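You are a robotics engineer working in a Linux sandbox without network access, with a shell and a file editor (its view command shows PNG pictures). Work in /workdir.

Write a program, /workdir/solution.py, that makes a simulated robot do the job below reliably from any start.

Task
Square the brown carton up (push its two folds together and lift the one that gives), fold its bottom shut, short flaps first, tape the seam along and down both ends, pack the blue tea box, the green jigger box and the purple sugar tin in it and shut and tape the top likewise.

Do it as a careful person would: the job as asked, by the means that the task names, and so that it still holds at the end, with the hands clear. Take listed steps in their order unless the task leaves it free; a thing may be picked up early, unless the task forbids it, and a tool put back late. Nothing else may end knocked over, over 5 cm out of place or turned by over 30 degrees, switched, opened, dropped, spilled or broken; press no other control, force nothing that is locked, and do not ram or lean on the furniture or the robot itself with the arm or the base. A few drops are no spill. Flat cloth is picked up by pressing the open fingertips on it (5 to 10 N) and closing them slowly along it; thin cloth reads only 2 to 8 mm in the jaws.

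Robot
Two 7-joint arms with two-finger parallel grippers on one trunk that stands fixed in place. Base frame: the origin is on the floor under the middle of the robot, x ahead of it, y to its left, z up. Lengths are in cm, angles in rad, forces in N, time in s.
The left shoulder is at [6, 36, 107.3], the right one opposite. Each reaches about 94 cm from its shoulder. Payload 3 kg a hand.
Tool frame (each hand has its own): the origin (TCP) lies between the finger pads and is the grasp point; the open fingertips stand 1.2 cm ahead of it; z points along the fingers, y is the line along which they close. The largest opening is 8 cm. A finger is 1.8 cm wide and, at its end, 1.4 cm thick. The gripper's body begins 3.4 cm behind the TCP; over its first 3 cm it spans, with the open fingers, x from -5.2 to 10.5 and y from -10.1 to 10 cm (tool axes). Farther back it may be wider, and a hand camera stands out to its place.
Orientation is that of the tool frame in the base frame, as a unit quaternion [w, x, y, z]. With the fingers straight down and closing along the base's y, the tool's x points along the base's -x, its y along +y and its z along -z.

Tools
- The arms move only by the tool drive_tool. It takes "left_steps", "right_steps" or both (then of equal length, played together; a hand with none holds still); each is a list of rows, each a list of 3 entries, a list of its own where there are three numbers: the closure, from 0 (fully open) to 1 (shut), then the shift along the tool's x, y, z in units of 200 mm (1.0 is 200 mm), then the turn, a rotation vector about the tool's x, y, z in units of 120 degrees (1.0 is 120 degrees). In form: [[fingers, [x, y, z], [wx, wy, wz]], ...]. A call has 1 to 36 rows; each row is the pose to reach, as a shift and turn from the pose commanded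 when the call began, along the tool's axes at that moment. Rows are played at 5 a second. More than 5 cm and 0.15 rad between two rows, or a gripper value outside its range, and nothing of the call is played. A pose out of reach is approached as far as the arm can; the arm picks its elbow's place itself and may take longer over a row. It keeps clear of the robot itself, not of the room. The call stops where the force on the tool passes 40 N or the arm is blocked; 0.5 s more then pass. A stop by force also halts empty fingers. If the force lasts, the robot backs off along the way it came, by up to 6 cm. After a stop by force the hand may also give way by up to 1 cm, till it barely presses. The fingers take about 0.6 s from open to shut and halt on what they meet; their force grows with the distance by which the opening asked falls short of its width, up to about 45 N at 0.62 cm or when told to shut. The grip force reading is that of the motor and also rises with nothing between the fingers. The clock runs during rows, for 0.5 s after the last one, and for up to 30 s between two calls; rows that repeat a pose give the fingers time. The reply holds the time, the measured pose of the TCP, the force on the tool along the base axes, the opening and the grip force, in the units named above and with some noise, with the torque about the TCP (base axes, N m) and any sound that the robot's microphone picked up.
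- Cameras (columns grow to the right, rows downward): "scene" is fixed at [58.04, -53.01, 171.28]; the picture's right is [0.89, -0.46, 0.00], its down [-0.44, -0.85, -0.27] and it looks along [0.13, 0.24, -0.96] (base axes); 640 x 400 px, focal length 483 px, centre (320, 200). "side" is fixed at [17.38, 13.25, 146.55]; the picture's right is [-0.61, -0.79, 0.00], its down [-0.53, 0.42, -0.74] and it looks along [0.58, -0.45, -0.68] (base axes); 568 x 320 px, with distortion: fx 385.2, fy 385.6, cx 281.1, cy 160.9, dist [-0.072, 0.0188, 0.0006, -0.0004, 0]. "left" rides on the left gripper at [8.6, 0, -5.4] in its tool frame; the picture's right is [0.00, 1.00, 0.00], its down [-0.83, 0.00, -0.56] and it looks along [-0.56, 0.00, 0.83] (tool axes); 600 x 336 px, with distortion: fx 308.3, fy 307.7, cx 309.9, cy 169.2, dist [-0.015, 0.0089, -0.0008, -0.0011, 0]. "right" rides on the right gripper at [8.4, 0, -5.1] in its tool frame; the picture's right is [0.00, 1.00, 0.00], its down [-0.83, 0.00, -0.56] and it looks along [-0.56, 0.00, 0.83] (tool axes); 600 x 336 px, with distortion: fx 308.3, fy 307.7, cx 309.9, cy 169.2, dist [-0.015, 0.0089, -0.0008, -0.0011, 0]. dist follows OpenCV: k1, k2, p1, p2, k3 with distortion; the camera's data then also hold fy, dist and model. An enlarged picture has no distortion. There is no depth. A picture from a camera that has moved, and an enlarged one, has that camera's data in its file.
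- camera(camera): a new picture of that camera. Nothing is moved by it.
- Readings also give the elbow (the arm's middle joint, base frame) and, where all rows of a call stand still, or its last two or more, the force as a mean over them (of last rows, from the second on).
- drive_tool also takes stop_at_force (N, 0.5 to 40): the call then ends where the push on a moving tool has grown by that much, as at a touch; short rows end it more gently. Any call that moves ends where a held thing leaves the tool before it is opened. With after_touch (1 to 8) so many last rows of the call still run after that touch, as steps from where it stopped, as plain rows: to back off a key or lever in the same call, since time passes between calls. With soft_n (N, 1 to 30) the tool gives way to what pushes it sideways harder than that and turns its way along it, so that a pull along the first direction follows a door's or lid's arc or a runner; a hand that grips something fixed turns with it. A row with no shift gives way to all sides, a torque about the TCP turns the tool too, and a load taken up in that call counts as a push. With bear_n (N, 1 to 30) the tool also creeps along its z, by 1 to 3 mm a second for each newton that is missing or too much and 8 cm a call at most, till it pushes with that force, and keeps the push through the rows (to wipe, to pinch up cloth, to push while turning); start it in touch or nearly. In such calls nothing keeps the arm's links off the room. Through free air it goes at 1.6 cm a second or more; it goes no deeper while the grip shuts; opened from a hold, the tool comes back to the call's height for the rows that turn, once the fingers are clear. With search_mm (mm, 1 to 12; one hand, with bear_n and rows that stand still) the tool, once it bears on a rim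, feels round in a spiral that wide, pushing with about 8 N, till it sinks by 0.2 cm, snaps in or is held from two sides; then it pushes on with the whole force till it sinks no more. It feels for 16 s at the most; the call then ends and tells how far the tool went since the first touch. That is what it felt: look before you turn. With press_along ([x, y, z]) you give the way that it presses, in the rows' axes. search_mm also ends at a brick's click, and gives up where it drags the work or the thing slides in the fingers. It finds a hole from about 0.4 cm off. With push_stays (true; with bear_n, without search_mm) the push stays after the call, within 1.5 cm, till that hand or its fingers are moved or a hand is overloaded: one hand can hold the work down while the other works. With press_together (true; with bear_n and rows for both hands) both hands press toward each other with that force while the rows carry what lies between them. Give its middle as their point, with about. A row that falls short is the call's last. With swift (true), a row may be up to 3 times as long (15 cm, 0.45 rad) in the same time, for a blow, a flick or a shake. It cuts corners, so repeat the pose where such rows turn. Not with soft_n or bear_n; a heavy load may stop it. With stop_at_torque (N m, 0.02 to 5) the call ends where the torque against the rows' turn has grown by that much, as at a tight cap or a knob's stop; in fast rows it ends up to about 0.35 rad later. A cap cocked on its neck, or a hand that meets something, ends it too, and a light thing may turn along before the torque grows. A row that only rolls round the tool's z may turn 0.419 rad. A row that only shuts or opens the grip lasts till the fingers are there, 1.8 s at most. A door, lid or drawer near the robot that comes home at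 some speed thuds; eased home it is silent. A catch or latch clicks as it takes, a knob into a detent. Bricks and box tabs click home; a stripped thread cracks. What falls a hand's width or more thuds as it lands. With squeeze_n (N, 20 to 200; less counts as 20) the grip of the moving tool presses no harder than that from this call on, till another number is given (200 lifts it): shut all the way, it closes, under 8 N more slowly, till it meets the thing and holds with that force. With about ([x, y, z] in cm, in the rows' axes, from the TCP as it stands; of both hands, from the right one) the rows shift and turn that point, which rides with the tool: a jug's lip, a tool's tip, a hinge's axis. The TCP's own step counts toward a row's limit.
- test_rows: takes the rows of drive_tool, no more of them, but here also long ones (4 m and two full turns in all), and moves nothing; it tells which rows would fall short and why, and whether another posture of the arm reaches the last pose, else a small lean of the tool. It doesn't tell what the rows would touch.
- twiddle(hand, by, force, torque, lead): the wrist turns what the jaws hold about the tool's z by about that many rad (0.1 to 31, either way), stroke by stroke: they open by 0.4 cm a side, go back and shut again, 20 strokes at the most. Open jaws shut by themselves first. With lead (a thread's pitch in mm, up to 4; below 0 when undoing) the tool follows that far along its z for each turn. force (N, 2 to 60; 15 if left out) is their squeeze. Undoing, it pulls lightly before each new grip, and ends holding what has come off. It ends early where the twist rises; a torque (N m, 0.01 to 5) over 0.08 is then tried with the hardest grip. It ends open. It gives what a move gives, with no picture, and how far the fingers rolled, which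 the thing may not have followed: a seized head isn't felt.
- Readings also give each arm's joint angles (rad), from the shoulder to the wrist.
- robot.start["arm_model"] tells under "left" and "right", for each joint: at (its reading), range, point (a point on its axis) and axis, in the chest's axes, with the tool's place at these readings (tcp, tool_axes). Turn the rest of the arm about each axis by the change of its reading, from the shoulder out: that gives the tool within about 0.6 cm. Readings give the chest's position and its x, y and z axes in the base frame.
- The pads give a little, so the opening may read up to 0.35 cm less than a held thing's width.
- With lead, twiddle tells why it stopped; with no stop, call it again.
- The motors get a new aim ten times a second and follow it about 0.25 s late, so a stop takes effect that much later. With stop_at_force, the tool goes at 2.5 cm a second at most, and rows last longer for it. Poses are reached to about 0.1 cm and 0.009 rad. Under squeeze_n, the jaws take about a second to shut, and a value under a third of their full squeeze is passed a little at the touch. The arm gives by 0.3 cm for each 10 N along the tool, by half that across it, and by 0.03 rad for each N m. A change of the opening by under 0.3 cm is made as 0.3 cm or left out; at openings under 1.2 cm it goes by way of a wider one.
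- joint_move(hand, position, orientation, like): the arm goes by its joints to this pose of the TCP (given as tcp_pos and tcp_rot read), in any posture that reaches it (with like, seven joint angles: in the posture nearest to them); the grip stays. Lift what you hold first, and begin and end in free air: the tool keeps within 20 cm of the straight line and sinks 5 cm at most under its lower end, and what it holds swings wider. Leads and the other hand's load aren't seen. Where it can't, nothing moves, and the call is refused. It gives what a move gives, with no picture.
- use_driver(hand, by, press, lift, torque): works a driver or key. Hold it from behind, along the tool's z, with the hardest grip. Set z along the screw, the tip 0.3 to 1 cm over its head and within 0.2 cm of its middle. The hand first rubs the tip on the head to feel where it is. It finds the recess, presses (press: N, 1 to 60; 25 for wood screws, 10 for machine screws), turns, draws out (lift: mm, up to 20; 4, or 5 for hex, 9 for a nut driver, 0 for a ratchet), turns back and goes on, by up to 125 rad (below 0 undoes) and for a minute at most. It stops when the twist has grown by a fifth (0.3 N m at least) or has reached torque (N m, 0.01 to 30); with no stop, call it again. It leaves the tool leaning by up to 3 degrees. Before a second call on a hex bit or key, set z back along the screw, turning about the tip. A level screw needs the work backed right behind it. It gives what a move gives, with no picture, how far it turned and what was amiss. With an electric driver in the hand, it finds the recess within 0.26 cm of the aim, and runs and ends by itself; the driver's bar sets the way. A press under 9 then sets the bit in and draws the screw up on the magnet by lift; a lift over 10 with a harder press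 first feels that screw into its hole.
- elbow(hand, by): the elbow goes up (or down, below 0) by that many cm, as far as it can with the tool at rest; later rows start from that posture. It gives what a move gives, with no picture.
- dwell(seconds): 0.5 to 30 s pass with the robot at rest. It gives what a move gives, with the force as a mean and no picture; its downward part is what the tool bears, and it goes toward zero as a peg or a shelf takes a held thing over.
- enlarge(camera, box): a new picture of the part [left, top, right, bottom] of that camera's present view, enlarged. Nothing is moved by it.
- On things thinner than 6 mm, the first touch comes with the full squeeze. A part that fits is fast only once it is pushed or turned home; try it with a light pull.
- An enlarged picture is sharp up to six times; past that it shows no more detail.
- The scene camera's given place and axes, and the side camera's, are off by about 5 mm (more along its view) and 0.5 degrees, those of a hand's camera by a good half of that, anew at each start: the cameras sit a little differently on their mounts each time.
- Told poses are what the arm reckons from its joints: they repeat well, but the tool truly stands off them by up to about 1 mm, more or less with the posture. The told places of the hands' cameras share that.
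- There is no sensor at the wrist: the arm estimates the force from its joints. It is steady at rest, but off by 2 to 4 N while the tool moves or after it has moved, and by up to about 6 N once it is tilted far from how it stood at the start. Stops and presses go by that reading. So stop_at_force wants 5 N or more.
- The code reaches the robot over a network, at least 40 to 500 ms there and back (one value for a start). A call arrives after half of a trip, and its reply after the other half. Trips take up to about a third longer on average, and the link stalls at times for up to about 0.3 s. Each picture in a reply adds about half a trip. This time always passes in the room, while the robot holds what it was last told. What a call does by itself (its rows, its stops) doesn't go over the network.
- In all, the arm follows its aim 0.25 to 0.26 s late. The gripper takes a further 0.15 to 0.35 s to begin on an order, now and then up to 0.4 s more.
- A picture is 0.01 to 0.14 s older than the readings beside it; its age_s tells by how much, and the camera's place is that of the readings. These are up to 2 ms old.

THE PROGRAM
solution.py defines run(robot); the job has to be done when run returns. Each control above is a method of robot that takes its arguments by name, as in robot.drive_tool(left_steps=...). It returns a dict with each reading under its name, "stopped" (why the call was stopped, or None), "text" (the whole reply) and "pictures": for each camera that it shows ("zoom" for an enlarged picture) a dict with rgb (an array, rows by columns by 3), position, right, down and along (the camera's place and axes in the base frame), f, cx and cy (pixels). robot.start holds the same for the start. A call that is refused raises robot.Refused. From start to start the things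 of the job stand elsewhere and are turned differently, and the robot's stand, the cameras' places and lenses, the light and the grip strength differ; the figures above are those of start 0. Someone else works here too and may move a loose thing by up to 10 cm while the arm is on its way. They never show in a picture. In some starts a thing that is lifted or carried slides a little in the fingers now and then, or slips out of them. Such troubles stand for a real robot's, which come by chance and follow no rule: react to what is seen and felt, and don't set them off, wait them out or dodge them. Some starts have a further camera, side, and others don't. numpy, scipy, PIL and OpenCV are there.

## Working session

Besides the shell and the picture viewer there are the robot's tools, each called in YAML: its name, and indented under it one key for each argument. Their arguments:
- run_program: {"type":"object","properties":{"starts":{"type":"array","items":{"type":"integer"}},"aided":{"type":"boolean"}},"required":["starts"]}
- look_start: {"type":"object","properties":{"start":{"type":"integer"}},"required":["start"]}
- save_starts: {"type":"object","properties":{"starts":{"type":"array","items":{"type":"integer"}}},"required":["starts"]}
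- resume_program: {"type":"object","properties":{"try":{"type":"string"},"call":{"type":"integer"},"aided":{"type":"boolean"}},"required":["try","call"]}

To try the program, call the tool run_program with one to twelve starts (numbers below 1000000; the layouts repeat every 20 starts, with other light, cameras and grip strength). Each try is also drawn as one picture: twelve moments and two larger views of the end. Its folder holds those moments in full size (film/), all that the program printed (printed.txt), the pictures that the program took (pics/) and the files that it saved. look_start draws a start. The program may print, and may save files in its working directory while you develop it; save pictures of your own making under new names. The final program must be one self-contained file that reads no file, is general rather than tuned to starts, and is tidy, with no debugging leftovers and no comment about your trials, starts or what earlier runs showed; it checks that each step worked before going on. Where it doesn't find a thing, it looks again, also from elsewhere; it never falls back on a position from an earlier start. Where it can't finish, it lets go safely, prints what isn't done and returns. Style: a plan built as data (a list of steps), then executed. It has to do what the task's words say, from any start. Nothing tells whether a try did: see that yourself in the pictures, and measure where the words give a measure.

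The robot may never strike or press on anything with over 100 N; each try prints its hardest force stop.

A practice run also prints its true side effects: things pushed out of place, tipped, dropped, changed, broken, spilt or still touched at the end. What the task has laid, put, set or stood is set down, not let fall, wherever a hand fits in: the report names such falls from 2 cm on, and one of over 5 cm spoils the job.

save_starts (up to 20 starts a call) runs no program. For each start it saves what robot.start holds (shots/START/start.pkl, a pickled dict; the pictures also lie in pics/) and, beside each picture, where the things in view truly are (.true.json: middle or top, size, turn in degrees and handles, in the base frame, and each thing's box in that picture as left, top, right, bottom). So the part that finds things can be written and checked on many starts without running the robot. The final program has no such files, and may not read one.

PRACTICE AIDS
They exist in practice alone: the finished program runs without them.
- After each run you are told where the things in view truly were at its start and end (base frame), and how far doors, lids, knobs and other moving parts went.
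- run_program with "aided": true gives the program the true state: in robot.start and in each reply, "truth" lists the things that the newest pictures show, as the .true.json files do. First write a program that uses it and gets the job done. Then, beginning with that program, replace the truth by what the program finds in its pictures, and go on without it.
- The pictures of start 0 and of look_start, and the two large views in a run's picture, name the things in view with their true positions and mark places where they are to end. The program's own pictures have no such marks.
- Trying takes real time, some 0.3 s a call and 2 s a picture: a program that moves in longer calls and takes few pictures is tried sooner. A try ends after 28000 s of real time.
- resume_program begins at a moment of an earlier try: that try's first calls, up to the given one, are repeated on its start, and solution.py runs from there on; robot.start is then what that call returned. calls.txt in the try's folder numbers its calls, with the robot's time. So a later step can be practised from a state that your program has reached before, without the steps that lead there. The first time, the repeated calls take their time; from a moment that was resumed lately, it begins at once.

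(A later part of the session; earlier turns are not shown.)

```bash
cd /workdir && ls && wc -l prog/*.py && cat build
```

```text
build
cf.py
dd.py
dry.py
ds.pkl
ds.py
dt.py
ends.py
exp.py
gam.py
gl.py
hd.py
hd2.py
lay.py
legs.py
log.py
mc.py
mk
mont.py
pic.py
pics
prog
prog_ctx10
prog_ctx11
prog_ctx12
prog_ctx5
prog_ctx8
prog_ctx9
rp.py
runs
shots
solution.py
src
st.py
st1.py
start0
sub.py
t1.py
t2.py
tools.py
tp.py
tq.py
v
wb.py
  132 prog/a_geom.py
  251 prog/b_rig.py
   37 prog/c_aided.py
  448 prog/c_sight.py
  980 prog/d_job.py
   24 prog/e_run.py
  131 prog/z_dev.py
 2003 total
#!/usr/bin/env python3
"""build [final] [last=N] [from=RUN:STEP] [inspect] [noretry]"""
import sys, json, glob, re
a = sys.argv[1:]; opt = dict(x.split('=') for x in a if '=' in x)
R = lambda n: open('/workdir/prog/%s.py' % n).read()
s = R('a_geom') + R('b_rig') + R('c_sight') + R('d_job') + R('e_run')
if 'final' in a:
    s = re.sub(r'\n *DEBUG\.append.*', '', s).replace('\n\nDEBUG = []\n', '')
else:
    state, first = None, 0
    if 'from' in opt:
        run, first = opt['from'].split(':'); first = int(first)
        d = glob.glob('/workdir/runs/%s*' % run)[0]
        state = [j for j in map(json.loads, open(d + '/states.txt')) if j['step'] == first][0]
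        if 'call' in opt: state.update(call=int(opt['call']), aim=None, home=[j for j in map(json.loads, open(d + '/states.txt'))][-1]['home'] or eval(opt.get('home', 'None')))
        print('resume', d, 'call', state['call'])
    s += '\nINSPECT, RETRY, DROPS = %r, %r, %d' % ('inspect' in a, 'noretry' not in a, int(opt.get('drops', 0)))
    s += '\nSTATE = %r\nFIRST, LAST = %d, %d\n' % (state, first, int(opt.get('last', 99))) + R('z_dev')
open('/workdir/solution.py', 'w').write(s)
```

```bash
cd /workdir && cat prog/a_geom.py prog/b_rig.py
```

```text
"""Squares a flat carton up, shuts and tapes its bottom, packs three things and shuts and tapes its top."""
import collections
import contextlib
import itertools
import math

import cv2
import numpy as np
from scipy.optimize import least_squares
from scipy.spatial.transform import Rotation

# ---------------------------------------------------------------- geometry (cm, degrees, N)

X, Y, Z = np.eye(3)
TABLE = 74.0
HANDS = ('left', 'right')
SIDE = {'left': -1, 'right': 1}


def vec(*parts):
    return np.array(parts, float)


def unit(v):
    return np.asarray(v, float) / np.linalg.norm(v)


def sind(angle):
    return math.sin(math.radians(angle))


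def cosd(angle):
    return math.cos(math.radians(angle))


def wrap(angle, period=360):
    return (angle + period / 2) % period - period / 2


def heading(yaw):
    return vec(cosd(yaw), sind(yaw), 0)


def bearing(v):
    return math.degrees(math.atan2(v[1], v[0]))


def spin(rotvec):
    return cv2.Rodrigues(np.asarray(rotvec, float))[0]


def rotvec_of(R):
    return Rotation.from_matrix(R).as_rotvec()


def rot(axis, angle):
    return spin(unit(axis) * math.radians(angle))


def frame(z, x):
    """The tool's axes, fingers along z and the camera's side toward x."""
    z = unit(z)
    x = unit(x - z * (x @ z))
    return np.column_stack([x, np.cross(z, x), z])


def upright(yaw, pitch=0.0, roll=0.0):
    """Fingers down and the camera toward yaw; pitch swings the fingers toward the camera's side, roll across."""
    return frame(-Z, heading(yaw)) @ rot(Y, pitch) @ rot(X, roll)


def facing(side, across, slope, camera, roll=0.0):
    """One of two hands that point at each other along `across`, sloping down; camera 1 is above, -1 below."""
    up = rot(across, -roll) @ Z
    inward = -side * across
    return frame(inward * cosd(slope) - up * sind(slope), camera * (up * cosd(slope) + inward * sind(slope)))


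class Place:
    """A position and a turn on the table."""

    def __init__(self, x, y, yaw):
        self.c, self.yaw = vec(x, y, TABLE), yaw
        self.ex, self.ey = heading(yaw), heading(yaw + 90)

    def at(self, x=0.0, y=0.0, z=0.0):
        return self.c + x * self.ex + y * self.ey + z * Z

    def shifted(self, x=0.0, y=0.0, turn=0.0):
        return Place(*self.at(x, y)[:2], self.yaw + turn)

    def toward(self, other, share):
        return Place(*(self.c + (other.c - self.c) * share)[:2], self.yaw + wrap(other.yaw - self.yaw) * share)

    def distance(self, other):
        return float(np.linalg.norm(self.c - other.c))

    def near(self, other, cm, degrees, period=360):
        return self.distance(other) <= cm and abs(wrap(self.yaw - other.yaw, period)) <= degrees

    def __repr__(self):
        return '(%.2f, %.2f, %.1f deg)' % (self.c[0], self.c[1], self.yaw)


# The fingers: the tips stand ahead of the TCP, and have this half width and this thickness.
TIP, TIP_HALF, TIP_THICK = 1.24, 0.9, 1.4

# The carton: half its outer length and width, the board, and its shut end's height above the table.
HALF_LENGTH, HALF_WIDTH, BOARD = 9.85, 6.85, 0.35
LONG_PANEL, SHORT_PANEL = 19.0, 13.0
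BOTTOM_UP, TOP_UP = 16.88, 10.5
# Each pair of flaps: the hinges' distance from the middle and their depth under the shut end.
FLAPS, FLAP_LENGTH = {'short': (9.67, 0.58), 'long': (6.67, 0.18)}, 6.6

# The things to pack: length, width and height.
BLUE, GREEN, TIN = 'blue tea box', 'green jigger box', 'purple sugar tin'
SIZES = {BLUE: (9.5, 5.0, 4.2), GREEN: (9.0, 4.4, 4.2), TIN: (5.6, 5.6, 4.0)}

# The tape gun as it lies, x from the handle toward the roller: where it is held, the roller's axis, its lower tip.
GUN_MIDDLE, GUN_ROLL, GUN_BUTT = vec(0, 0, 2.8), vec(3.75, 0.9, 2.8), vec(-13.2, -1.75, 2.8)
GUN_GRASP, GUN_ROLLER, GUN_NOSE = vec(-4.2, -1.75, 2.9), vec(14.15, -4.9, 2.9), vec(15.5, -4.9, 0)
ROLLER_RADIUS, HANDLE_WIDTH = 1.35, 2.2


class Trouble(Exception):
    """A step did not go as it should."""


def need(condition, complaint):
    if not condition:
        raise Trouble(complaint)


# ---------------------------------------------------------------- the arms

class Arm:
    """The joint model of one arm."""

    def __init__(self, model, chest):
        self.zero = np.array(model['at'])
        self.low, self.high = np.array(model['range']).T
        self.points = np.array(model['point']) + chest
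        self.axes = np.array([unit(axis) for axis in model['axis']])
        self.tcp = np.array(model['tcp']) + chest
        self.R = Rotation.from_matrix(np.array(model['tool_axes']).T).as_matrix()
        self.shoulder = self.points[1]
        wrist = self.R.T @ (self.points[5] - self.tcp)
        self.wrist_back, self.wrist_aside = -wrist[2], math.hypot(*wrist[:2])

    def forward(self, q):
        R, t = np.eye(3), np.zeros(3)
        points, axes = np.empty((7, 3)), np.empty((7, 3))
        for i in range(7):
            points[i], axes[i] = R @ self.points[i] + t, R @ self.axes[i]
            R = R @ spin(self.axes[i] * (q[i] - self.zero[i]))
            t = points[i] - R @ self.points[i]
        return R @ self.tcp + t, R @ self.R, points, axes

    def solve(self, p, R, q, margin=0.1, free=(1, 1, 1, 1, 1, 1, 1)):
        """Joint angles near q that bring the tool to this pose, and by how much they miss it."""
        low, high = self.low + margin, self.high - margin
        for _ in range(30):
            now, turned, points, axes = self.forward(q)
            error = np.r_[(p - now) / 30, rotvec_of(R @ turned.T)]
            if np.linalg.norm(error) < 1e-3:
                break
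            J = np.vstack([np.cross(axes, now - points).T / 30, axes.T]) * free
            for _ in range(2):
                step = J.T @ np.linalg.solve(J @ J.T + 2e-3 * np.eye(6), error)
                J = J * ~(((q <= low) & (step < 0)) | ((q >= high) & (step > 0)))
            q = np.clip(q + step * min(1.0, 0.4 / (np.abs(step).max() + 1e-9)), low, high)
        return q, 30 * np.linalg.norm(error)

    def posture(self, p, R):
        """Joint angles for this pose with the elbow up, or None."""
        toward = bearing(p - R[:, 2] * self.wrist_back - self.shoulder) - bearing(self.tcp - self.shoulder)
        swing = self.zero[0] + self.zero[2] + self.axes[0][2] * math.radians(toward)
        for roll in (0.0, -2.6, 1.5):
            q, miss = self.solve(p, R, vec(swing, 0.6, 0, 1.6, 0, 1.1, roll), 0.15, (1, 1, 0, 1, 1, 1, 1))
            if miss < 0.2:
                return q
        return None

    def nearest_yaw(self, p, yaw):
        """The yaw nearest to this one that the wrist gives a hand whose fingers point down."""
        middle = bearing(p - self.shoulder) + 225
        return middle + np.clip(wrap(yaw - middle), -145, 145)

    def spare(self, p, R):
        """How much reach is left at this pose."""
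        d = R.T @ (self.shoulder - p)
        return 71.6 - math.hypot(d[2] + self.wrist_back, math.hypot(*d[:2]) - self.wrist_aside)


class Rig:
    """Both arms, moved through way points in the base frame."""

    REST = {'left': vec(46, 30, 106), 'right': vec(44, -46, 106)}

    def __init__(self, robot):
        self.robot, self.reply = robot, robot.start
        chest = np.array(robot.start['chest position'])
        self.arm = {h: Arm(robot.start['arm_model'][h], chest) for h in HANDS}
        self.aim = {h: self.pose(h) for h in HANDS}
        self.closure = {h: 1 - self.width(h) / 8 for h in HANDS}
        self.sounds, self.trail = [], []

    def pose(self, hand):
        w, x, y, z = self.reply[hand + '_tcp_rot']
        return np.array(self.reply[hand + '_tcp_pos'], float), Rotation.from_quat([x, y, z, w]).as_matrix()

    def force(self, hand):
        return np.array(self.reply[hand + '_force'], float)

    def torque(self, hand):
        return np.array(self.reply[hand + '_torque'], float)

    def width(self, hand):
        return self.reply[hand + '_width']

    def joints(self, hand):
        return np.array(self.reply[hand + '_joint angles'], float)

    def note(self, reply):
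        self.reply = reply
        if reply.get('heard'):
            self.sounds.append(str(reply['heard']))

    def heard(self, sound):
        return any(sound in s for s in self.sounds)

    def rows(self, paths, step, turn):
        """Cuts way points (position, axes, closure; None keeps the last) into rows that all hands play together."""
        last = {h: (*self.aim[h], self.closure[h]) for h in paths}
        rows = {h: [] for h in paths}
        for points in zip(*paths.values()):
            goal = {h: tuple(old if new is None else new for old, new in zip(last[h], (*point, None, None)))
                    for h, point in zip(paths, points)}
            moves = {h: (goal[h][0] - last[h][0], rotvec_of(last[h][1].T @ goal[h][1])) for h in paths}
            count = max(max(1, math.ceil(np.linalg.norm(d) / step), math.ceil(np.linalg.norm(w) / turn))
                        for d, w in moves.values())
            for h, (d, w) in moves.items():
                rows[h] += [(last[h][0] + d * k / count, last[h][1] @ spin(w * k / count), goal[h][2])
                            for k in range(1, count + 1)]
            last = goal
        return rows

    def play(self, paths, step=4.0, turn=0.13, **options):
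        """Plays the paths. False if a touch that was asked for ended them; any other stop is trouble."""
        rows = self.rows(paths, step, turn)
        for first in range(0, len(next(iter(rows.values()))), 36):
            part = {h: rows[h][first:first + 36] for h in rows}
            steps = {}
            for h in part:
                p0, R0 = self.aim[h]
                steps[h + '_steps'] = [[float(np.clip(closure, 0, 1)), (R0.T @ (p - p0) / 20).tolist(),
                                        (rotvec_of(R0.T @ R) / math.radians(120)).tolist()]
                                       for p, R, closure in part[h]]
            self.note(self.robot.drive_tool(**steps, **options))
            stopped, short = self.reply['stopped'], False
            self.extend_trail(part)
            for h in part:
                p, R, self.closure[h] = part[h][-1]
                now = self.pose(h)
                off = np.linalg.norm(now[0] - p) > 2.2 or np.linalg.norm(rotvec_of(now[1].T @ R)) > 0.12
                self.aim[h] = now if stopped or off else (p, R)
                short |= off
            if stopped:
                need('stop_at_force' in options, 'a move was stopped: %s' % stopped)
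                return False
            need(not short, 'an arm fell short of its aim')
        return True

    def extend_trail(self, rows):
        """Notes the rows of a call, as far as they were played."""
        now = {h: self.pose(h) for h in rows}
        misses = sum(np.array([np.linalg.norm(p - now[h][0]) + 5 * np.linalg.norm(R - now[h][1]) for p, R, _ in rows[h]])
                     for h in rows)
        still = {h: (*self.aim[h], self.closure[h]) for h in HANDS}
        played = len(misses) - int(np.argmin(misses[::-1]))
        self.trail += [{**still, **{h: rows[h][k] for h in rows}} for k in range(played)]

    @contextlib.contextmanager
    def retracing(self):
        """Should trouble come up, the hands go back the way they came."""
        self.trail = [{h: (*self.aim[h], self.closure[h]) for h in HANDS}]
        try:
            yield
        except Trouble:
            self.play({h: [poses[h] for poses in reversed(self.trail)] for h in HANDS})
            raise

    def go(self, hand, p=None, R=None, closure=None, **options):
        return self.play({hand: [(p, R, closure)]}, **options)

    def shift(self, hand, by, **options):
        return self.go(hand, self.aim[hand][0] + by, **options)

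    def descend(self, hand, p, what):
        """Goes down to grasp something, feeling for anything in the way."""
        self.go(hand, p, step=1.0, stop_at_force=9)
        need(np.linalg.norm(self.aim[hand][0] - p) < 0.7, 'the fingers met something on the way down to the %s' % what)

    def both(self, pose, stations, hands=HANDS, **options):
        """Plays pose(side, *station) on both hands, or on those named."""
        return self.play({h: [pose(SIDE[h], *np.atleast_1d(s)) for s in stations] for h in hands}, **options)

    def jaws(self, hand, closure, rows=3, **options):
        self.play({hand: [(None, None, closure)] * rows}, **options)

    def wait(self, seconds):
        self.note(self.robot.dwell(seconds=seconds))

    def route(self, hand, p, R, count=12):
        """A straight way to a pose, on which the wrist turns as its joints allow."""
        arm, start, q0 = self.arm[hand], self.aim[hand][0], self.joints(hand)
        q1 = arm.posture(p, R)
        need(q1 is not None, 'the %s arm does not reach there' % hand)
        return [(start + (p - start) * k, arm.forward(q0 + (q1 - q0) * k)[1])
                for k in np.linspace(0, 1, count + 1)[1:-1]] + [(p, R)]

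    def travel(self, goals, closure=None):
        """Takes each hand through free air to its pose, and raises an elbow that has strayed."""
        self.play({h: [(*pose, closure) for pose in self.route(h, *goals[h])] for h in goals})
        for h in goals:
            if abs(self.joints(h)[2]) > 0.3:
                self.note(self.robot.elbow(hand=h, by=20))

    def above(self, hand, p, R, height):
        """The pose lifted to this height above the table, drawn in where the reach runs out."""
        p = vec(p[0], p[1], max(p[2], TABLE + height))
        while self.arm[hand].spare(p, R) < 0.3 and p[0] > 50:
            p = p + unit((self.arm[hand].shoulder - p) * (1, 1, 0)) * 0.5
        return p, R

    def rise(self, hands, height):
        paths = {h: [self.above(h, *self.aim[h], height)] for h in hands if self.aim[h][0][2] < TABLE + height - 0.1}
        if paths:
            self.play(paths)

    def rest(self, hands=HANDS):
        """Takes the hands up and out of the way, fingers down."""
        hands = [h for h in hands if np.linalg.norm(self.aim[h][0] - self.REST[h]) > 0.5]
        if hands:
            self.rise(hands, 27)
            self.travel({h: (self.REST[h], upright(180)) for h in hands})

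    def within_reach(self, hand, p, R):
        """The pose, leaning away from the shoulder as little as the reach demands."""
        across = np.cross(p - self.arm[hand].shoulder, Z)
        for lean in range(0, 25, 3):
            leaning = rot(across, lean) @ R
            if self.arm[hand].spare(p, leaning) > 0.6:
                break
        return p, leaning

    def forces(self):
        return {h: self.force(h) for h in HANDS}

    def push(self, hand, direction, free):
        """How hard a hand pushes this way, against the readings taken before the touch."""
        return float((free[hand] - self.force(hand)) @ direction)

    def bear(self, hands, direction, free, wanted, give=0.04, limit=1.2):
        """Moves hands that are in touch, or nearly, till each pushes with about the wanted force; gives how far."""
        moved = dict.fromkeys(hands, 0.0)
        for _ in range(7):
            lack = {h: wanted - self.push(h, direction, free) for h in hands}
            lack = {h: n if n > 0.2 * wanted else min(0, n + max(6, 0.5 * wanted)) for h, n in lack.items()}
            by = {h: np.clip(moved[h] + np.clip(lack[h] * give, -0.4, 0.4), -limit, limit) - moved[h] for h in hands}
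            if all(abs(d) < 0.02 for d in by.values()):
                break
            self.play({h: [(self.aim[h][0] + direction * by[h],)] for h in hands}, step=0.2)
            moved = {h: moved[h] + by[h] for h in hands}
        need(all(self.push(h, direction, free) > 0.4 * wanted for h in hands), 'nothing is there to press on')
        return moved

    def drag(self, hand, p, force, *offsets):
        """Presses the fingertips on what is expected at p, and draws it along."""
        free = self.forces()
        self.go(hand, p - Z * 1.5, step=0.25, stop_at_force=7)
        self.bear([hand], -Z, free, force)
        self.play({hand: [(self.aim[hand][0] + offset,) for offset in offsets]}, step=1.0)
```

```bash
cd /workdir && cat prog/c_sight.py
```

```text
# ---------------------------------------------------------------- shapes, each a list of convex solids

def block(place, xs, ys, zs):
    return np.array([place.at(*corner) for corner in itertools.product(xs, ys, zs)])


def drum(place, x, y, radius, zs):
    return np.array([place.at(x + radius * cosd(a), y + radius * sind(a), z) for a in range(0, 360, 20) for z in zs])


def item_shape(name, place):
    length, width, height = SIZES[name]
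    if name == TIN:
        return [drum(place, 0, 0, width / 2 - 0.2, (0, height))]
    return [block(place, (-length / 2, length / 2), (-width / 2, width / 2), (0, height))]


ORIGIN = Place(0, 0, 0)
GUN_HANDLE = block(ORIGIN, (-14.8, -2.4), (-2.65, -0.8), (1.3, 4.25)) - ORIGIN.c
GUN_HUB = drum(ORIGIN, *GUN_ROLL[:2], 3.45, (5.1,)) - ORIGIN.c
GUN_TAPE = drum(ORIGIN, *GUN_ROLL[:2], 5.2, (0.6, 5.1)) - ORIGIN.c
GUN_PLATE = np.array([(-4, 1.9, 0), (6, 1.9, 0), (14.2, -5.6, 0), (-3.8, -3.3, 0)])

# The ways in which the tape gun can lie: rolled about its handle, its nose raised, its middle this high.
# On its back it rests on the round of its roll, at any pitch.
PLATE_DOWN, PLATE_UP, ON_BACK, ON_ROLLER = 0, 180, -90, 90
LIES = [(PLATE_DOWN, 0, 2.8), (PLATE_UP, 0, 2.7), (ON_ROLLER, 6.5, 4.6)]
LIES += [(ON_BACK, pitch, 5.35 - 3.75 * sind(pitch) + 0.9 * cosd(pitch)) for pitch in (21.5, 0, -17, -33, -48.5)]


class Gun:
    """The tape gun on the table."""

    def __init__(self, place, lie=LIES[0]):
        self.place, self.lie = place, lie
        self.side, self.pitch, height = lie
        self.middle, self.on_edge = place.at(z=height), self.side in (ON_BACK, ON_ROLLER)
        self.axes = rot(Z, place.yaw) @ rot(Y, -self.pitch) @ rot(X, self.side)

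    def at(self, points):
        return self.middle + (points - GUN_MIDDLE) @ self.axes.T

    def shifted(self, *move):
        return Gun(self.place.shifted(*move), self.lie)

    def near(self, other, cm, degrees):
        return self.side == other.side and self.place.near(other.place, cm, degrees)

    def parts(self, eye):
        """The handle, the hub's face and the roll as seen from there, and the side plate if it hides them."""
        behind = (eye - self.middle) @ self.axes[:, 2] < -GUN_MIDDLE[2]
        parts = (GUN_HANDLE, GUN_HUB * (1, 1, 0.1), GUN_TAPE, GUN_PLATE) if behind else (GUN_HANDLE, GUN_HUB, GUN_TAPE)
        return [self.at(part) for part in parts]


class Lying(collections.namedtuple('Lying', 'opened')):
    """The carton on a long wall, its other walls opened by this angle."""

    def shape(self, place):
        x, z = SHORT_PANEL * cosd(self.opened), SHORT_PANEL * sind(self.opened)
        ends = LONG_PANEL / 2 + 0.25
        return [np.array([place.at(side * ends + up * x, y, 0.1 + up * (z + 0.4))
                          for side in (-1, 1) for up in (0, 1) for y in (-11.6, 11.6)])]


class Standing(collections.namedtuple('Standing', 'top short long')):
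    """The carton on end: its height, and the angles of its upper flaps, two of each kind."""

    def with_flap(self, pair, which, angle):
        angles = list(getattr(self, pair))
        angles[which] = angle
        return self._replace(**{pair: tuple(angles)})

    def shape(self, place):
        xs, ys, foot = (-LONG_PANEL / 2, LONG_PANEL / 2), (-SHORT_PANEL / 2, SHORT_PANEL / 2), self.top - TOP_UP
        solids = [block(place, xs, ys, (0,))] if foot == 0 else []
        for inset, zs in [(0, (foot, self.top - 0.4))] + ([(0.4, (0, foot))] if foot else []):
            solids += [block(place, (side * HALF_LENGTH,), (ys[0] + inset, ys[1] - inset), zs) for side in (-1, 1)]
            solids += [block(place, (xs[0] + inset, xs[1] - inset), (side * HALF_WIDTH,), zs) for side in (-1, 1)]
        for pair, half in (('short', ys[1] - 0.4), ('long', xs[1] - 0.4)):
            flaps = Flaps(place, self.top, pair)
            for side, angle in zip((-1, 1), getattr(self, pair)):
                hinge, along, _ = flaps.axes(side, angle)
                solids.append(np.array([hinge + along * r + np.cross(flaps.across, Z) * s
                                        for r in (0, FLAP_LENGTH) for s in (-half, half)]))
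        return solids


FLAT, TUBE = Lying(2), Lying(90)


def robot_shape(rig, camera):
    """Generous hulls of what may stand between this camera and the table."""
    ball = np.array([unit(d) for d in itertools.product((-1, 0, 1), repeat=3) if any(d)])
    solids = []
    for hand in HANDS:
        p, R = rig.pose(hand)
        half = rig.width(hand) / 2
        parts = [[(x, side * (half + out), z) for x in (-1.3, 1.3) for out, z in ((-0.3, 1.5), (1.8, 1.5), (-0.3, -1.2), (1, -3.4), (4.5, -3.4))]
                 for side in (-1, 1)]
        if hand != camera:
            parts += [list(itertools.product((-4.5, 4.5), (-11.5, 11.5), (-11.5, -2.8))),
                      list(itertools.product((-7.5, 11.5), (-3.2, 3.2), (-10, -2.8)))]
            joints = rig.arm[hand].forward(rig.joints(hand))[2]
            chain = [(joints[1], 10), (joints[3], 11), (joints[5], 12), (p - R[:, 2] * 24, 7.5), (p - R[:, 2] * 14, 7)]
            solids += [np.vstack([a + ball * ra, b + ball * rb]) for (a, ra), (b, rb) in zip(chain, chain[1:])]
        solids += [p + np.array(part) @ R.T for part in parts]
    return solids


# ---------------------------------------------------------------- seeing

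# Colours as directions from white in the plane of log(red / green) and log(blue / green):
# from and to which angle, and how far from white.
BROWN, TEAL, ORANGE = 'brown', 'teal', 'orange'
HUES = {BLUE: (84, 135, 0.22, 9), TIN: (42, 82, 0.25, 9), GREEN: (189, 245, 0.13, 9), TEAL: (155, 191, 0.22, 9),
        BROWN: (285, 320, 0.2, 0.62), ORANGE: (278, 312, 0.62, 9)}


class Picture:
    """One picture, freed of lens distortion and colour cast, with the part that the robot hides.
    A camera's white is taken from its first view of the table."""

    def __init__(self, data, covers, white):
        self.position = np.array(data['position'], float)
        self.axes = np.array([data['right'], data['down'], data['along']], float)
        self.focal, self.centre = vec(data['f'], data.get('fy', data['f'])), vec(data['cx'], data['cy']) - 0.5
        rgb = np.asarray(data['rgb'], np.float32)
        if data.get('dist') is not None:
            lens = np.array([[self.focal[0], 0, self.centre[0]], [0, self.focal[1], self.centre[1]], [0, 0, 1]])
            rgb = cv2.undistort(rgb, lens, np.asarray(data['dist'], float))
        self.size = rgb.shape[:2]
        self.free = ~self.draw(covers)
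        rgb = cv2.GaussianBlur(rgb, (0, 0), 1.0)
        logs = np.log(rgb + 6)
        self.light, tint = logs[..., 1], logs[..., ::2] - logs[..., 1:2]
        self.bright, self.white = np.percentile(self.light, 90), white
        if white is None:
            pale = self.free & self.on_table() & (self.light > self.bright - 0.6)
            pale &= (np.abs(tint).max(axis=2) < 0.22) & (rgb.max(axis=2) < 248)
            self.white = np.median(tint[pale], axis=0) if pale.mean() > 0.03 else None
        tint = (tint - (0 if self.white is None else self.white)) * (rgb.min(axis=2, keepdims=True) < 235)
        self.hue, self.chroma = np.degrees(np.arctan2(tint[..., 1], tint[..., 0])) % 360, np.linalg.norm(tint, axis=2)

    def project(self, points):
        seen = (points - self.position) @ self.axes.T
        return seen[..., :2] / np.maximum(seen[..., 2:], 1e-3) * self.focal + self.centre

    def draw(self, solids):
        """Which pixels these solids cover."""
        mask = np.zeros(self.size, np.uint8)
        for points in solids:
            depth = (points - self.position) @ self.axes[2] - 1.0
            ahead = depth > 0
            if not ahead.all():
                share = depth[ahead, None] / (depth[ahead, None] - depth[~ahead])
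                cuts = points[ahead, None] + share[..., None] * (points[~ahead] - points[ahead, None])
                points = np.vstack([points[ahead], cuts.reshape(-1, 3)])
            if len(points) > 2:
                cv2.fillConvexPoly(mask, cv2.convexHull(np.round(self.project(points) * 16).astype(np.int32)), 1, shift=4)
        return mask.view(bool)

    def on_table(self, edge=50):
        return self.draw([block(ORIGIN, (edge + 0.7, 93), (-80, 19), (0,))])

    def grey(self):
        """The white table, in light or shade, and the wall."""
        return self.free & (self.chroma < 0.14) & (self.light > self.bright - 1.4)

    def colour(self, name):
        first, last, low, high = HUES[name]
        return self.free & (self.hue > first) & (self.hue < last) & (self.chroma > low) & (self.chroma < high)

    def sample(self, image, points):
        """The image's values at a grid of points; 0 outside the picture."""
        where = np.clip(self.project(points), -9, 9999).astype(np.float32)
        return cv2.remap(image.astype(np.float32), where, None, cv2.INTER_LINEAR)


def ground(xs, ys, height):
    return np.stack(np.meshgrid(xs, ys, [TABLE + height], indexing='ij'), axis=-1)[:, :, 0]


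class Evidence:
    """For each pixel of some pictures, whether it speaks for a thing (1), against it (-1) or says nothing (0)."""

    def __init__(self, pictures, votes, near=None):
        """Given the thing's place, each pixel counts by the area that it shows there."""
        self.pictures = pictures
        self.votes = [cv2.GaussianBlur(votes(picture).astype(np.float32), (0, 0), 1.0) for picture in pictures]
        self.weights = [(np.linalg.norm(near.at(z=8) - picture.position) / picture.focal[0] * 5) ** 2 if near else 1.0
                        for picture in pictures]

    def score(self, solids):
        return sum(weight * float(votes[picture.draw(solids)].sum())
                   for picture, votes, weight in zip(self.pictures, self.votes, self.weights))

    def agreement(self, solids):
        """How well the shape fits, from -1 to 1."""
        counts = [np.abs(votes[picture.draw(solids)]).sum() for picture, votes in zip(self.pictures, self.votes)]
        return self.score(solids) / max(1, np.dot(counts, self.weights))

    def told(self, solids):
        """The largest share of the shape that any one picture tells about."""
        return max(np.abs(votes[picture.draw(solids)]).sum()
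                   / max(1, cv2.contourArea(cv2.convexHull(picture.project(np.vstack(solids)).astype(np.float32))))
                   for picture, votes in zip(self.pictures, self.votes))

    def fit(self, shape, starts, step=1.0, turn=4.0):
        """The place near the best of the starts at which the shape fits best."""
        best, place = max(((self.score(shape(start)), start) for start in starts), key=lambda pair: pair[0])
        while step > 0.04:
            moves = [(step, 0, 0), (-step, 0, 0), (0, step, 0), (0, -step, 0)]
            moves += [(0, y * step / 2, s * turn) for s in (-1, 1) for y in (0, -1, 1)] if turn else []
            score, moved = max(((self.score(shape(p)), p) for p in (place.shifted(*move) for move in moves)), key=lambda pair: pair[0])
            if score > best:
                best, place = score, moved
            else:
                step, turn = step / 2, turn / 2
        return place

    def patch(self, inner, outer, height):
        """The spot on the table with most of the colour within the inner radius and least out to the outer one."""
        xs, ys = np.arange(44, 100, 0.5), np.arange(-85, 46, 0.5)
        seen = np.max([picture.sample(votes > 0.3, ground(xs, ys, height)) for picture, votes in zip(self.pictures, self.votes)], axis=0)
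        radius = np.hypot(*np.mgrid[-2 * outer:2 * outer + 1, -2 * outer:2 * outer + 1]) / 2
        weights = np.where(radius < inner, 1 - 0.3 * radius / inner, -1.0 * (radius <= outer))
        fits = cv2.filter2D(seen, -1, weights, borderType=cv2.BORDER_CONSTANT)
        i, j = np.unravel_index((fits - 1e6 * (ys > 36)).argmax(), fits.shape)
        return xs[i], ys[j]


class GunEvidence(Evidence):
    """What speaks for the tape gun: teal where its handle and hub would show, and tape where its roll would."""

    def __init__(self, pictures):
        super().__init__(pictures, lambda picture: picture.colour(TEAL) * 2.0 - picture.free)
        self.tape = Evidence(pictures, lambda picture: (picture.colour(ORANGE) | picture.colour(BROWN)) * 2.0 - picture.free)

    def tally(self, gun):
        """For each picture the votes on the handle, the hub and the roll."""
        for picture, teal, tape in zip(self.pictures, self.votes, self.tape.votes):
            handle, hub, roll, *plate = gun.parts(picture.position)
            shown = ~picture.draw(plate)
            handle, hub = picture.draw([handle]) & shown, picture.draw([hub]) & shown
            yield teal[handle], teal[hub], tape[picture.draw([roll]) & shown & ~hub & ~handle]

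    def score(self, gun):
        return sum(float(handle.sum() + hub.sum() + 0.5 * roll.sum()) for handle, hub, roll in self.tally(gun))

    def agreement(self, gun):
        counts = sum(np.abs(handle).sum() + np.abs(hub).sum() + 0.5 * np.abs(roll).sum() for handle, hub, roll in self.tally(gun))
        return self.score(gun) / (counts + 100)

    def told(self, gun):
        return min(Evidence.told(self, [gun.at(part)]) for part in (GUN_HANDLE, GUN_TAPE))

    def refined(self, gun):
        return self.fit(lambda moved: moved, [gun])

    def best(self, lie, spot):
        """The best fit of a gun that lies this way, with one of its teal parts at the spot."""
        parts = Gun(ORIGIN, lie).at(np.array([GUN_ROLL, GUN_GRASP, GUN_BUTT, (GUN_GRASP + GUN_BUTT) / 2]))
        starts = [Gun(Place(*spot, yaw).shifted(-x, -y), lie) for yaw in range(-180, 180, 12) for x, y, _ in parts]
        return max(map(self.refined, sorted(starts, key=self.score)[-2:]), key=self.score)


class Sight:
    """Finds the things. A finder takes pictures and gives a place, or None if they don't show the thing well enough."""

    GUN_LOOKOUT = vec(58, -60, 108)
    LOOKOUTS = (('left', vec(56, 8, 106)), ('right', vec(58, -30, 106)), ('right', GUN_LOOKOUT),
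                ('left', vec(70, 5, 108)), ('left', vec(60, 25, 106)), ('right', vec(72, -35, 108)))

    def __init__(self, rig):
        self.rig = rig
        self.white = dict.fromkeys(('scene', 'side', *HANDS))
        self.edge, self.pictures = 50.0, []

    def look(self):
        """New pictures; a camera that turns out not to be there is forgotten."""
        self.pictures = []
        for camera in list(self.white):
            try:
                data = self.rig.robot.camera(camera=camera)['pictures'][camera]
            except self.rig.robot.Refused:
                del self.white[camera]
                continue
            self.pictures.append(Picture(data, robot_shape(self.rig, camera), self.white[camera]))
            self.white[camera] = self.pictures[-1].white
        return self.pictures

    def handle_depth(self):
        """How far out along the right hand's fingers the held handle sits, by how wide it looks from that hand."""
        data = self.rig.robot.camera(camera='right')['pictures']['right']
        picture, (p, R) = Picture(data, [], self.white['right']), self.rig.pose('right')
        rows, middle = np.arange(20, 230), int(picture.centre[0])
        teal = ((picture.hue > 140) & (picture.hue < 205) & (picture.chroma > 0.15))[rows]
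        widths = np.argmin(teal[:, middle:], axis=1) + np.argmin(teal[:, middle - 1::-1], axis=1)
        rays = picture.axes[2] + np.outer((rows - picture.centre[1]) / picture.focal[1], picture.axes[1])
        points = picture.position + rays * (picture.focal[0] * HANDLE_WIDTH / np.maximum(widths, 1))[:, None]
        return float(np.median((points - p) @ R[:, 2]))

    def search(self, what, finder, *arguments):
        """Looks with all cameras, then with the hands at rest, then from other places."""
        found = finder(self.look(), *arguments)
        for hand, p in ((None, None), *self.LOOKOUTS):
            if found is not None:
                return found
            self.rig.rest([h for h in HANDS if h != hand])
            if hand:
                self.rig.rise([hand], 27)
                self.rig.travel({hand: (p, upright(180))})
            found = finder(self.look(), *arguments)
        need(found is not None, 'the %s is not to be seen' % what)
        return found

    def table_edge(self, pictures):
        """The x at which the white table begins."""
        xs, ys = np.arange(44, 70, 0.25), np.arange(-70, 18.0)
        points = ground(xs, ys, 0)
        free = sum(picture.sample(picture.free, points).sum(axis=1) for picture in pictures)
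        white = sum(picture.sample(picture.grey() & (picture.light > picture.bright - 0.7), points).sum(axis=1) for picture in pictures)
        share = white / np.maximum(free, 1)
        rise = [share[i:i + 8].mean() - share[i - 8:i].mean() for i in range(8, len(xs) - 8)]
        return float(xs[8 + np.argmax(rise)]) if max(rise) > 0.25 else None

    def item(self, pictures, name, near=None):
        evidence = Evidence(pictures, lambda picture: picture.colour(name) * 1.5 - picture.free * 0.5)
        x, y = evidence.patch(6, 9, 3)
        starts = [Place(x + dx, y + dy, yaw) for yaw in range(0, 1 if name == TIN else 180, 15)
                  for dx in (-1.5, 0, 1.5) for dy in (-1.5, 0, 1.5)]
        place = evidence.fit(lambda p: item_shape(name, p), starts + ([near] if near else []), turn=0 if name == TIN else 8)
        fits, told = evidence.agreement(item_shape(name, place)), evidence.told(item_shape(name, place))
        around = evidence.agreement([drum(place, 0, 0, SIZES[name][0], (0, 4))])
        DEBUG.append((name, fits, told, around))
        if fits < 0.4 or told < 0.35 or around > fits - 0.3:
            return None
        if near:
            return Place(*place.c[:2], near.yaw + (0 if name == TIN else wrap(place.yaw - near.yaw, 180)))
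        return place

    def gun(self, pictures, near=None):
        """The tape gun, whichever way it lies."""
        evidence = GunEvidence(pictures)
        fits = [evidence.refined(near)] if near else []
        if not near or not fits[0].near(near, 2, 10) or evidence.agreement(fits[0]) < 0.75:
            spot = evidence.patch(4, 4, 4.5)
            fits = sorted(fits + [evidence.best(lie, spot) for lie in LIES], key=evidence.score)
        gun = fits[-1]
        rival = max([0] + [evidence.score(fit) for fit in fits if fit.side != gun.side])
        DEBUG.append(('gun', evidence.agreement(gun), evidence.told(gun), rival / (abs(evidence.score(gun)) + 1), gun.side, gun.pitch))
        expected = near and gun.near(near, 2, 10) and evidence.told(gun) > 0.2
        plain = evidence.told(gun) > 0.7 and rival < 0.75 * evidence.score(gun)
        return gun if evidence.agreement(gun) > 0.35 and (expected or plain) else None

    def board(self, pictures, near=None):
        """Off the white table, brown may be the wooden floor, which is a little redder than the carton."""
        def votes(picture):
            counts = picture.on_table(self.edge) | (picture.hue < 309) & bool(near)
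            return ((picture.colour(BROWN) | picture.colour(ORANGE)) & counts) * 1.0 - picture.grey()
        return Evidence(pictures, votes, near)

    def flat(self, pictures, near=None):
        """The flat carton. The slits between its upper flaps tell at which end the fold gives."""
        evidence = self.board(pictures)
        x, y = evidence.patch(14, 14, 0.5)
        starts = [Place(x + dx, y + dy, yaw) for yaw in range(-180, 0, 15) for dx in (-3, 0, 3) for dy in (-3, 0, 3)]
        starts += [near.shifted(SHORT_PANEL / 2)] if near else []
        middle = evidence.fit(lambda p: FLAT.shape(p.shifted(-SHORT_PANEL / 2)), starts, step=2)
        shape = FLAT.shape(middle.shifted(-SHORT_PANEL / 2))
        fits, told = evidence.agreement(shape), evidence.told(shape)
        slits = self.slit(pictures, middle) - self.slit(pictures, middle.shifted(turn=180))
        DEBUG.append(('flat', fits, told, slits))
        if near and abs(near.ex @ middle.ex) > 0.7:
            slits = near.ex @ middle.ex
        if fits < 0.82 or told < 0.3 or abs(slits) < 0.1:
            return None
        return middle.shifted(turn=0 if slits > 0 else 180).shifted(-SHORT_PANEL / 2)

    def slit(self, pictures, middle):
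        """How dark the slits are where they would be."""
        x, depths = (SHORT_PANEL - LONG_PANEL) / 2, [0.0]
        for picture, side in itertools.product(pictures, (-1, 1)):
            points = np.array([[middle.at(x + dx, side * y, 0.9) for y in np.arange(6, 10.5, 0.3)] for dx in np.arange(-2.4, 2.5, 0.15)])
            if picture.sample(picture.free, points).min() > 0.9:
                profile = np.median(picture.sample(picture.light, points), axis=1)
                depths.append(max(min(profile[i - 6], profile[i + 6]) - profile[i] for i in range(8, 25)))
        return max(depths)

    def carton(self, pictures, form, near):
        """The carton, which should have this form and stand about there.
        The hands place it more exactly than the cameras see it, so a small difference counts little."""
        if form == FLAT:
            return self.flat(pictures, near)
        evidence = self.board(pictures, near)
        place = evidence.fit(form.shape, [near])
        if evidence.agreement(form.shape(place)) < 0.88 or not place.near(near, 1.5, 6):
            starts = [near.shifted(x, y, turn) for x in range(-9, 10, 3) for y in range(-9, 10, 3) for turn in (-24, 0, 24)]
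            place = evidence.fit(form.shape, starts + [place], step=2, turn=8)
        if isinstance(form, Standing) and evidence.agreement(form.shape(place)) < 0.86:
            form, place = max((self.fit_flaps(evidence, form, start) for start in (near, place)),
                              key=lambda fit: evidence.score(fit[0].shape(fit[1])))
        fits, told = evidence.agreement(form.shape(place)), evidence.told(form.shape(place))
        DEBUG.append(('carton', fits, told))
        if fits < 0.8 or told < 0.15:
            return None
        worse = 1 - evidence.score(form.shape(near)) / evidence.score(form.shape(place))
        return near.toward(place, np.interp(worse, (0.02, 0.07), (0.2, 1)))

    @staticmethod
    def fit_flaps(evidence, form, place):
        """The form and place that fit best if the flaps are not where they should be."""
        for _ in range(2):
            for pair, which in itertools.product(FLAPS, (0, 1)):
                forms = [form] + [form.with_flap(pair, which, angle) for angle in range(-80, 81, 20)]
                form = max(forms, key=lambda f: evidence.score(f.shape(place)))
            place = evidence.fit(form.shape, [place])
        return form, place

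    def prefers(self, pictures, place, shape, other):
        """From -1 to 1, how much more the pictures speak for one shape of the carton than for another."""
        evidence = self.board(pictures, place)
        votes = [weight * votes * (picture.draw(shape) * 1.0 - picture.draw(other))
                 for picture, votes, weight in zip(pictures, evidence.votes, evidence.weights)]
        told = sum(np.abs(v).sum() for v in votes)
        result = sum(v.sum() for v in votes) / (told + 200)
        DEBUG.append(('prefers', result, told))
        return result

    def inside(self, pictures, name, carton):
        """How many square cm of the thing are seen through the carton's opening."""
        points = np.array([[carton.at(x, y, TOP_UP) for x in np.arange(-9, 9.1, 0.5)] for y in np.arange(-6, 6.1, 0.5)])
        result = max(picture.sample(picture.colour(name), points).sum() / 4 for picture in pictures)
        DEBUG.append(('inside', result))
        return result

    def taped(self, pictures, carton, top):
        """True if a picture shows tape all along the seam, else None: it may be hidden or glare."""
        points = np.array([[carton.at(x, y, top) for y in np.arange(-1.5, 1.6, 0.5)] for x in np.arange(-8.5, 8.6, 0.5)])
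        shares = [(picture.sample(picture.colour(ORANGE), points).mean(axis=1) > 0.5).mean() for picture in pictures]
        DEBUG.append(('taped', shares))
        return max(shares) > 0.85 or None


DEBUG = []
```

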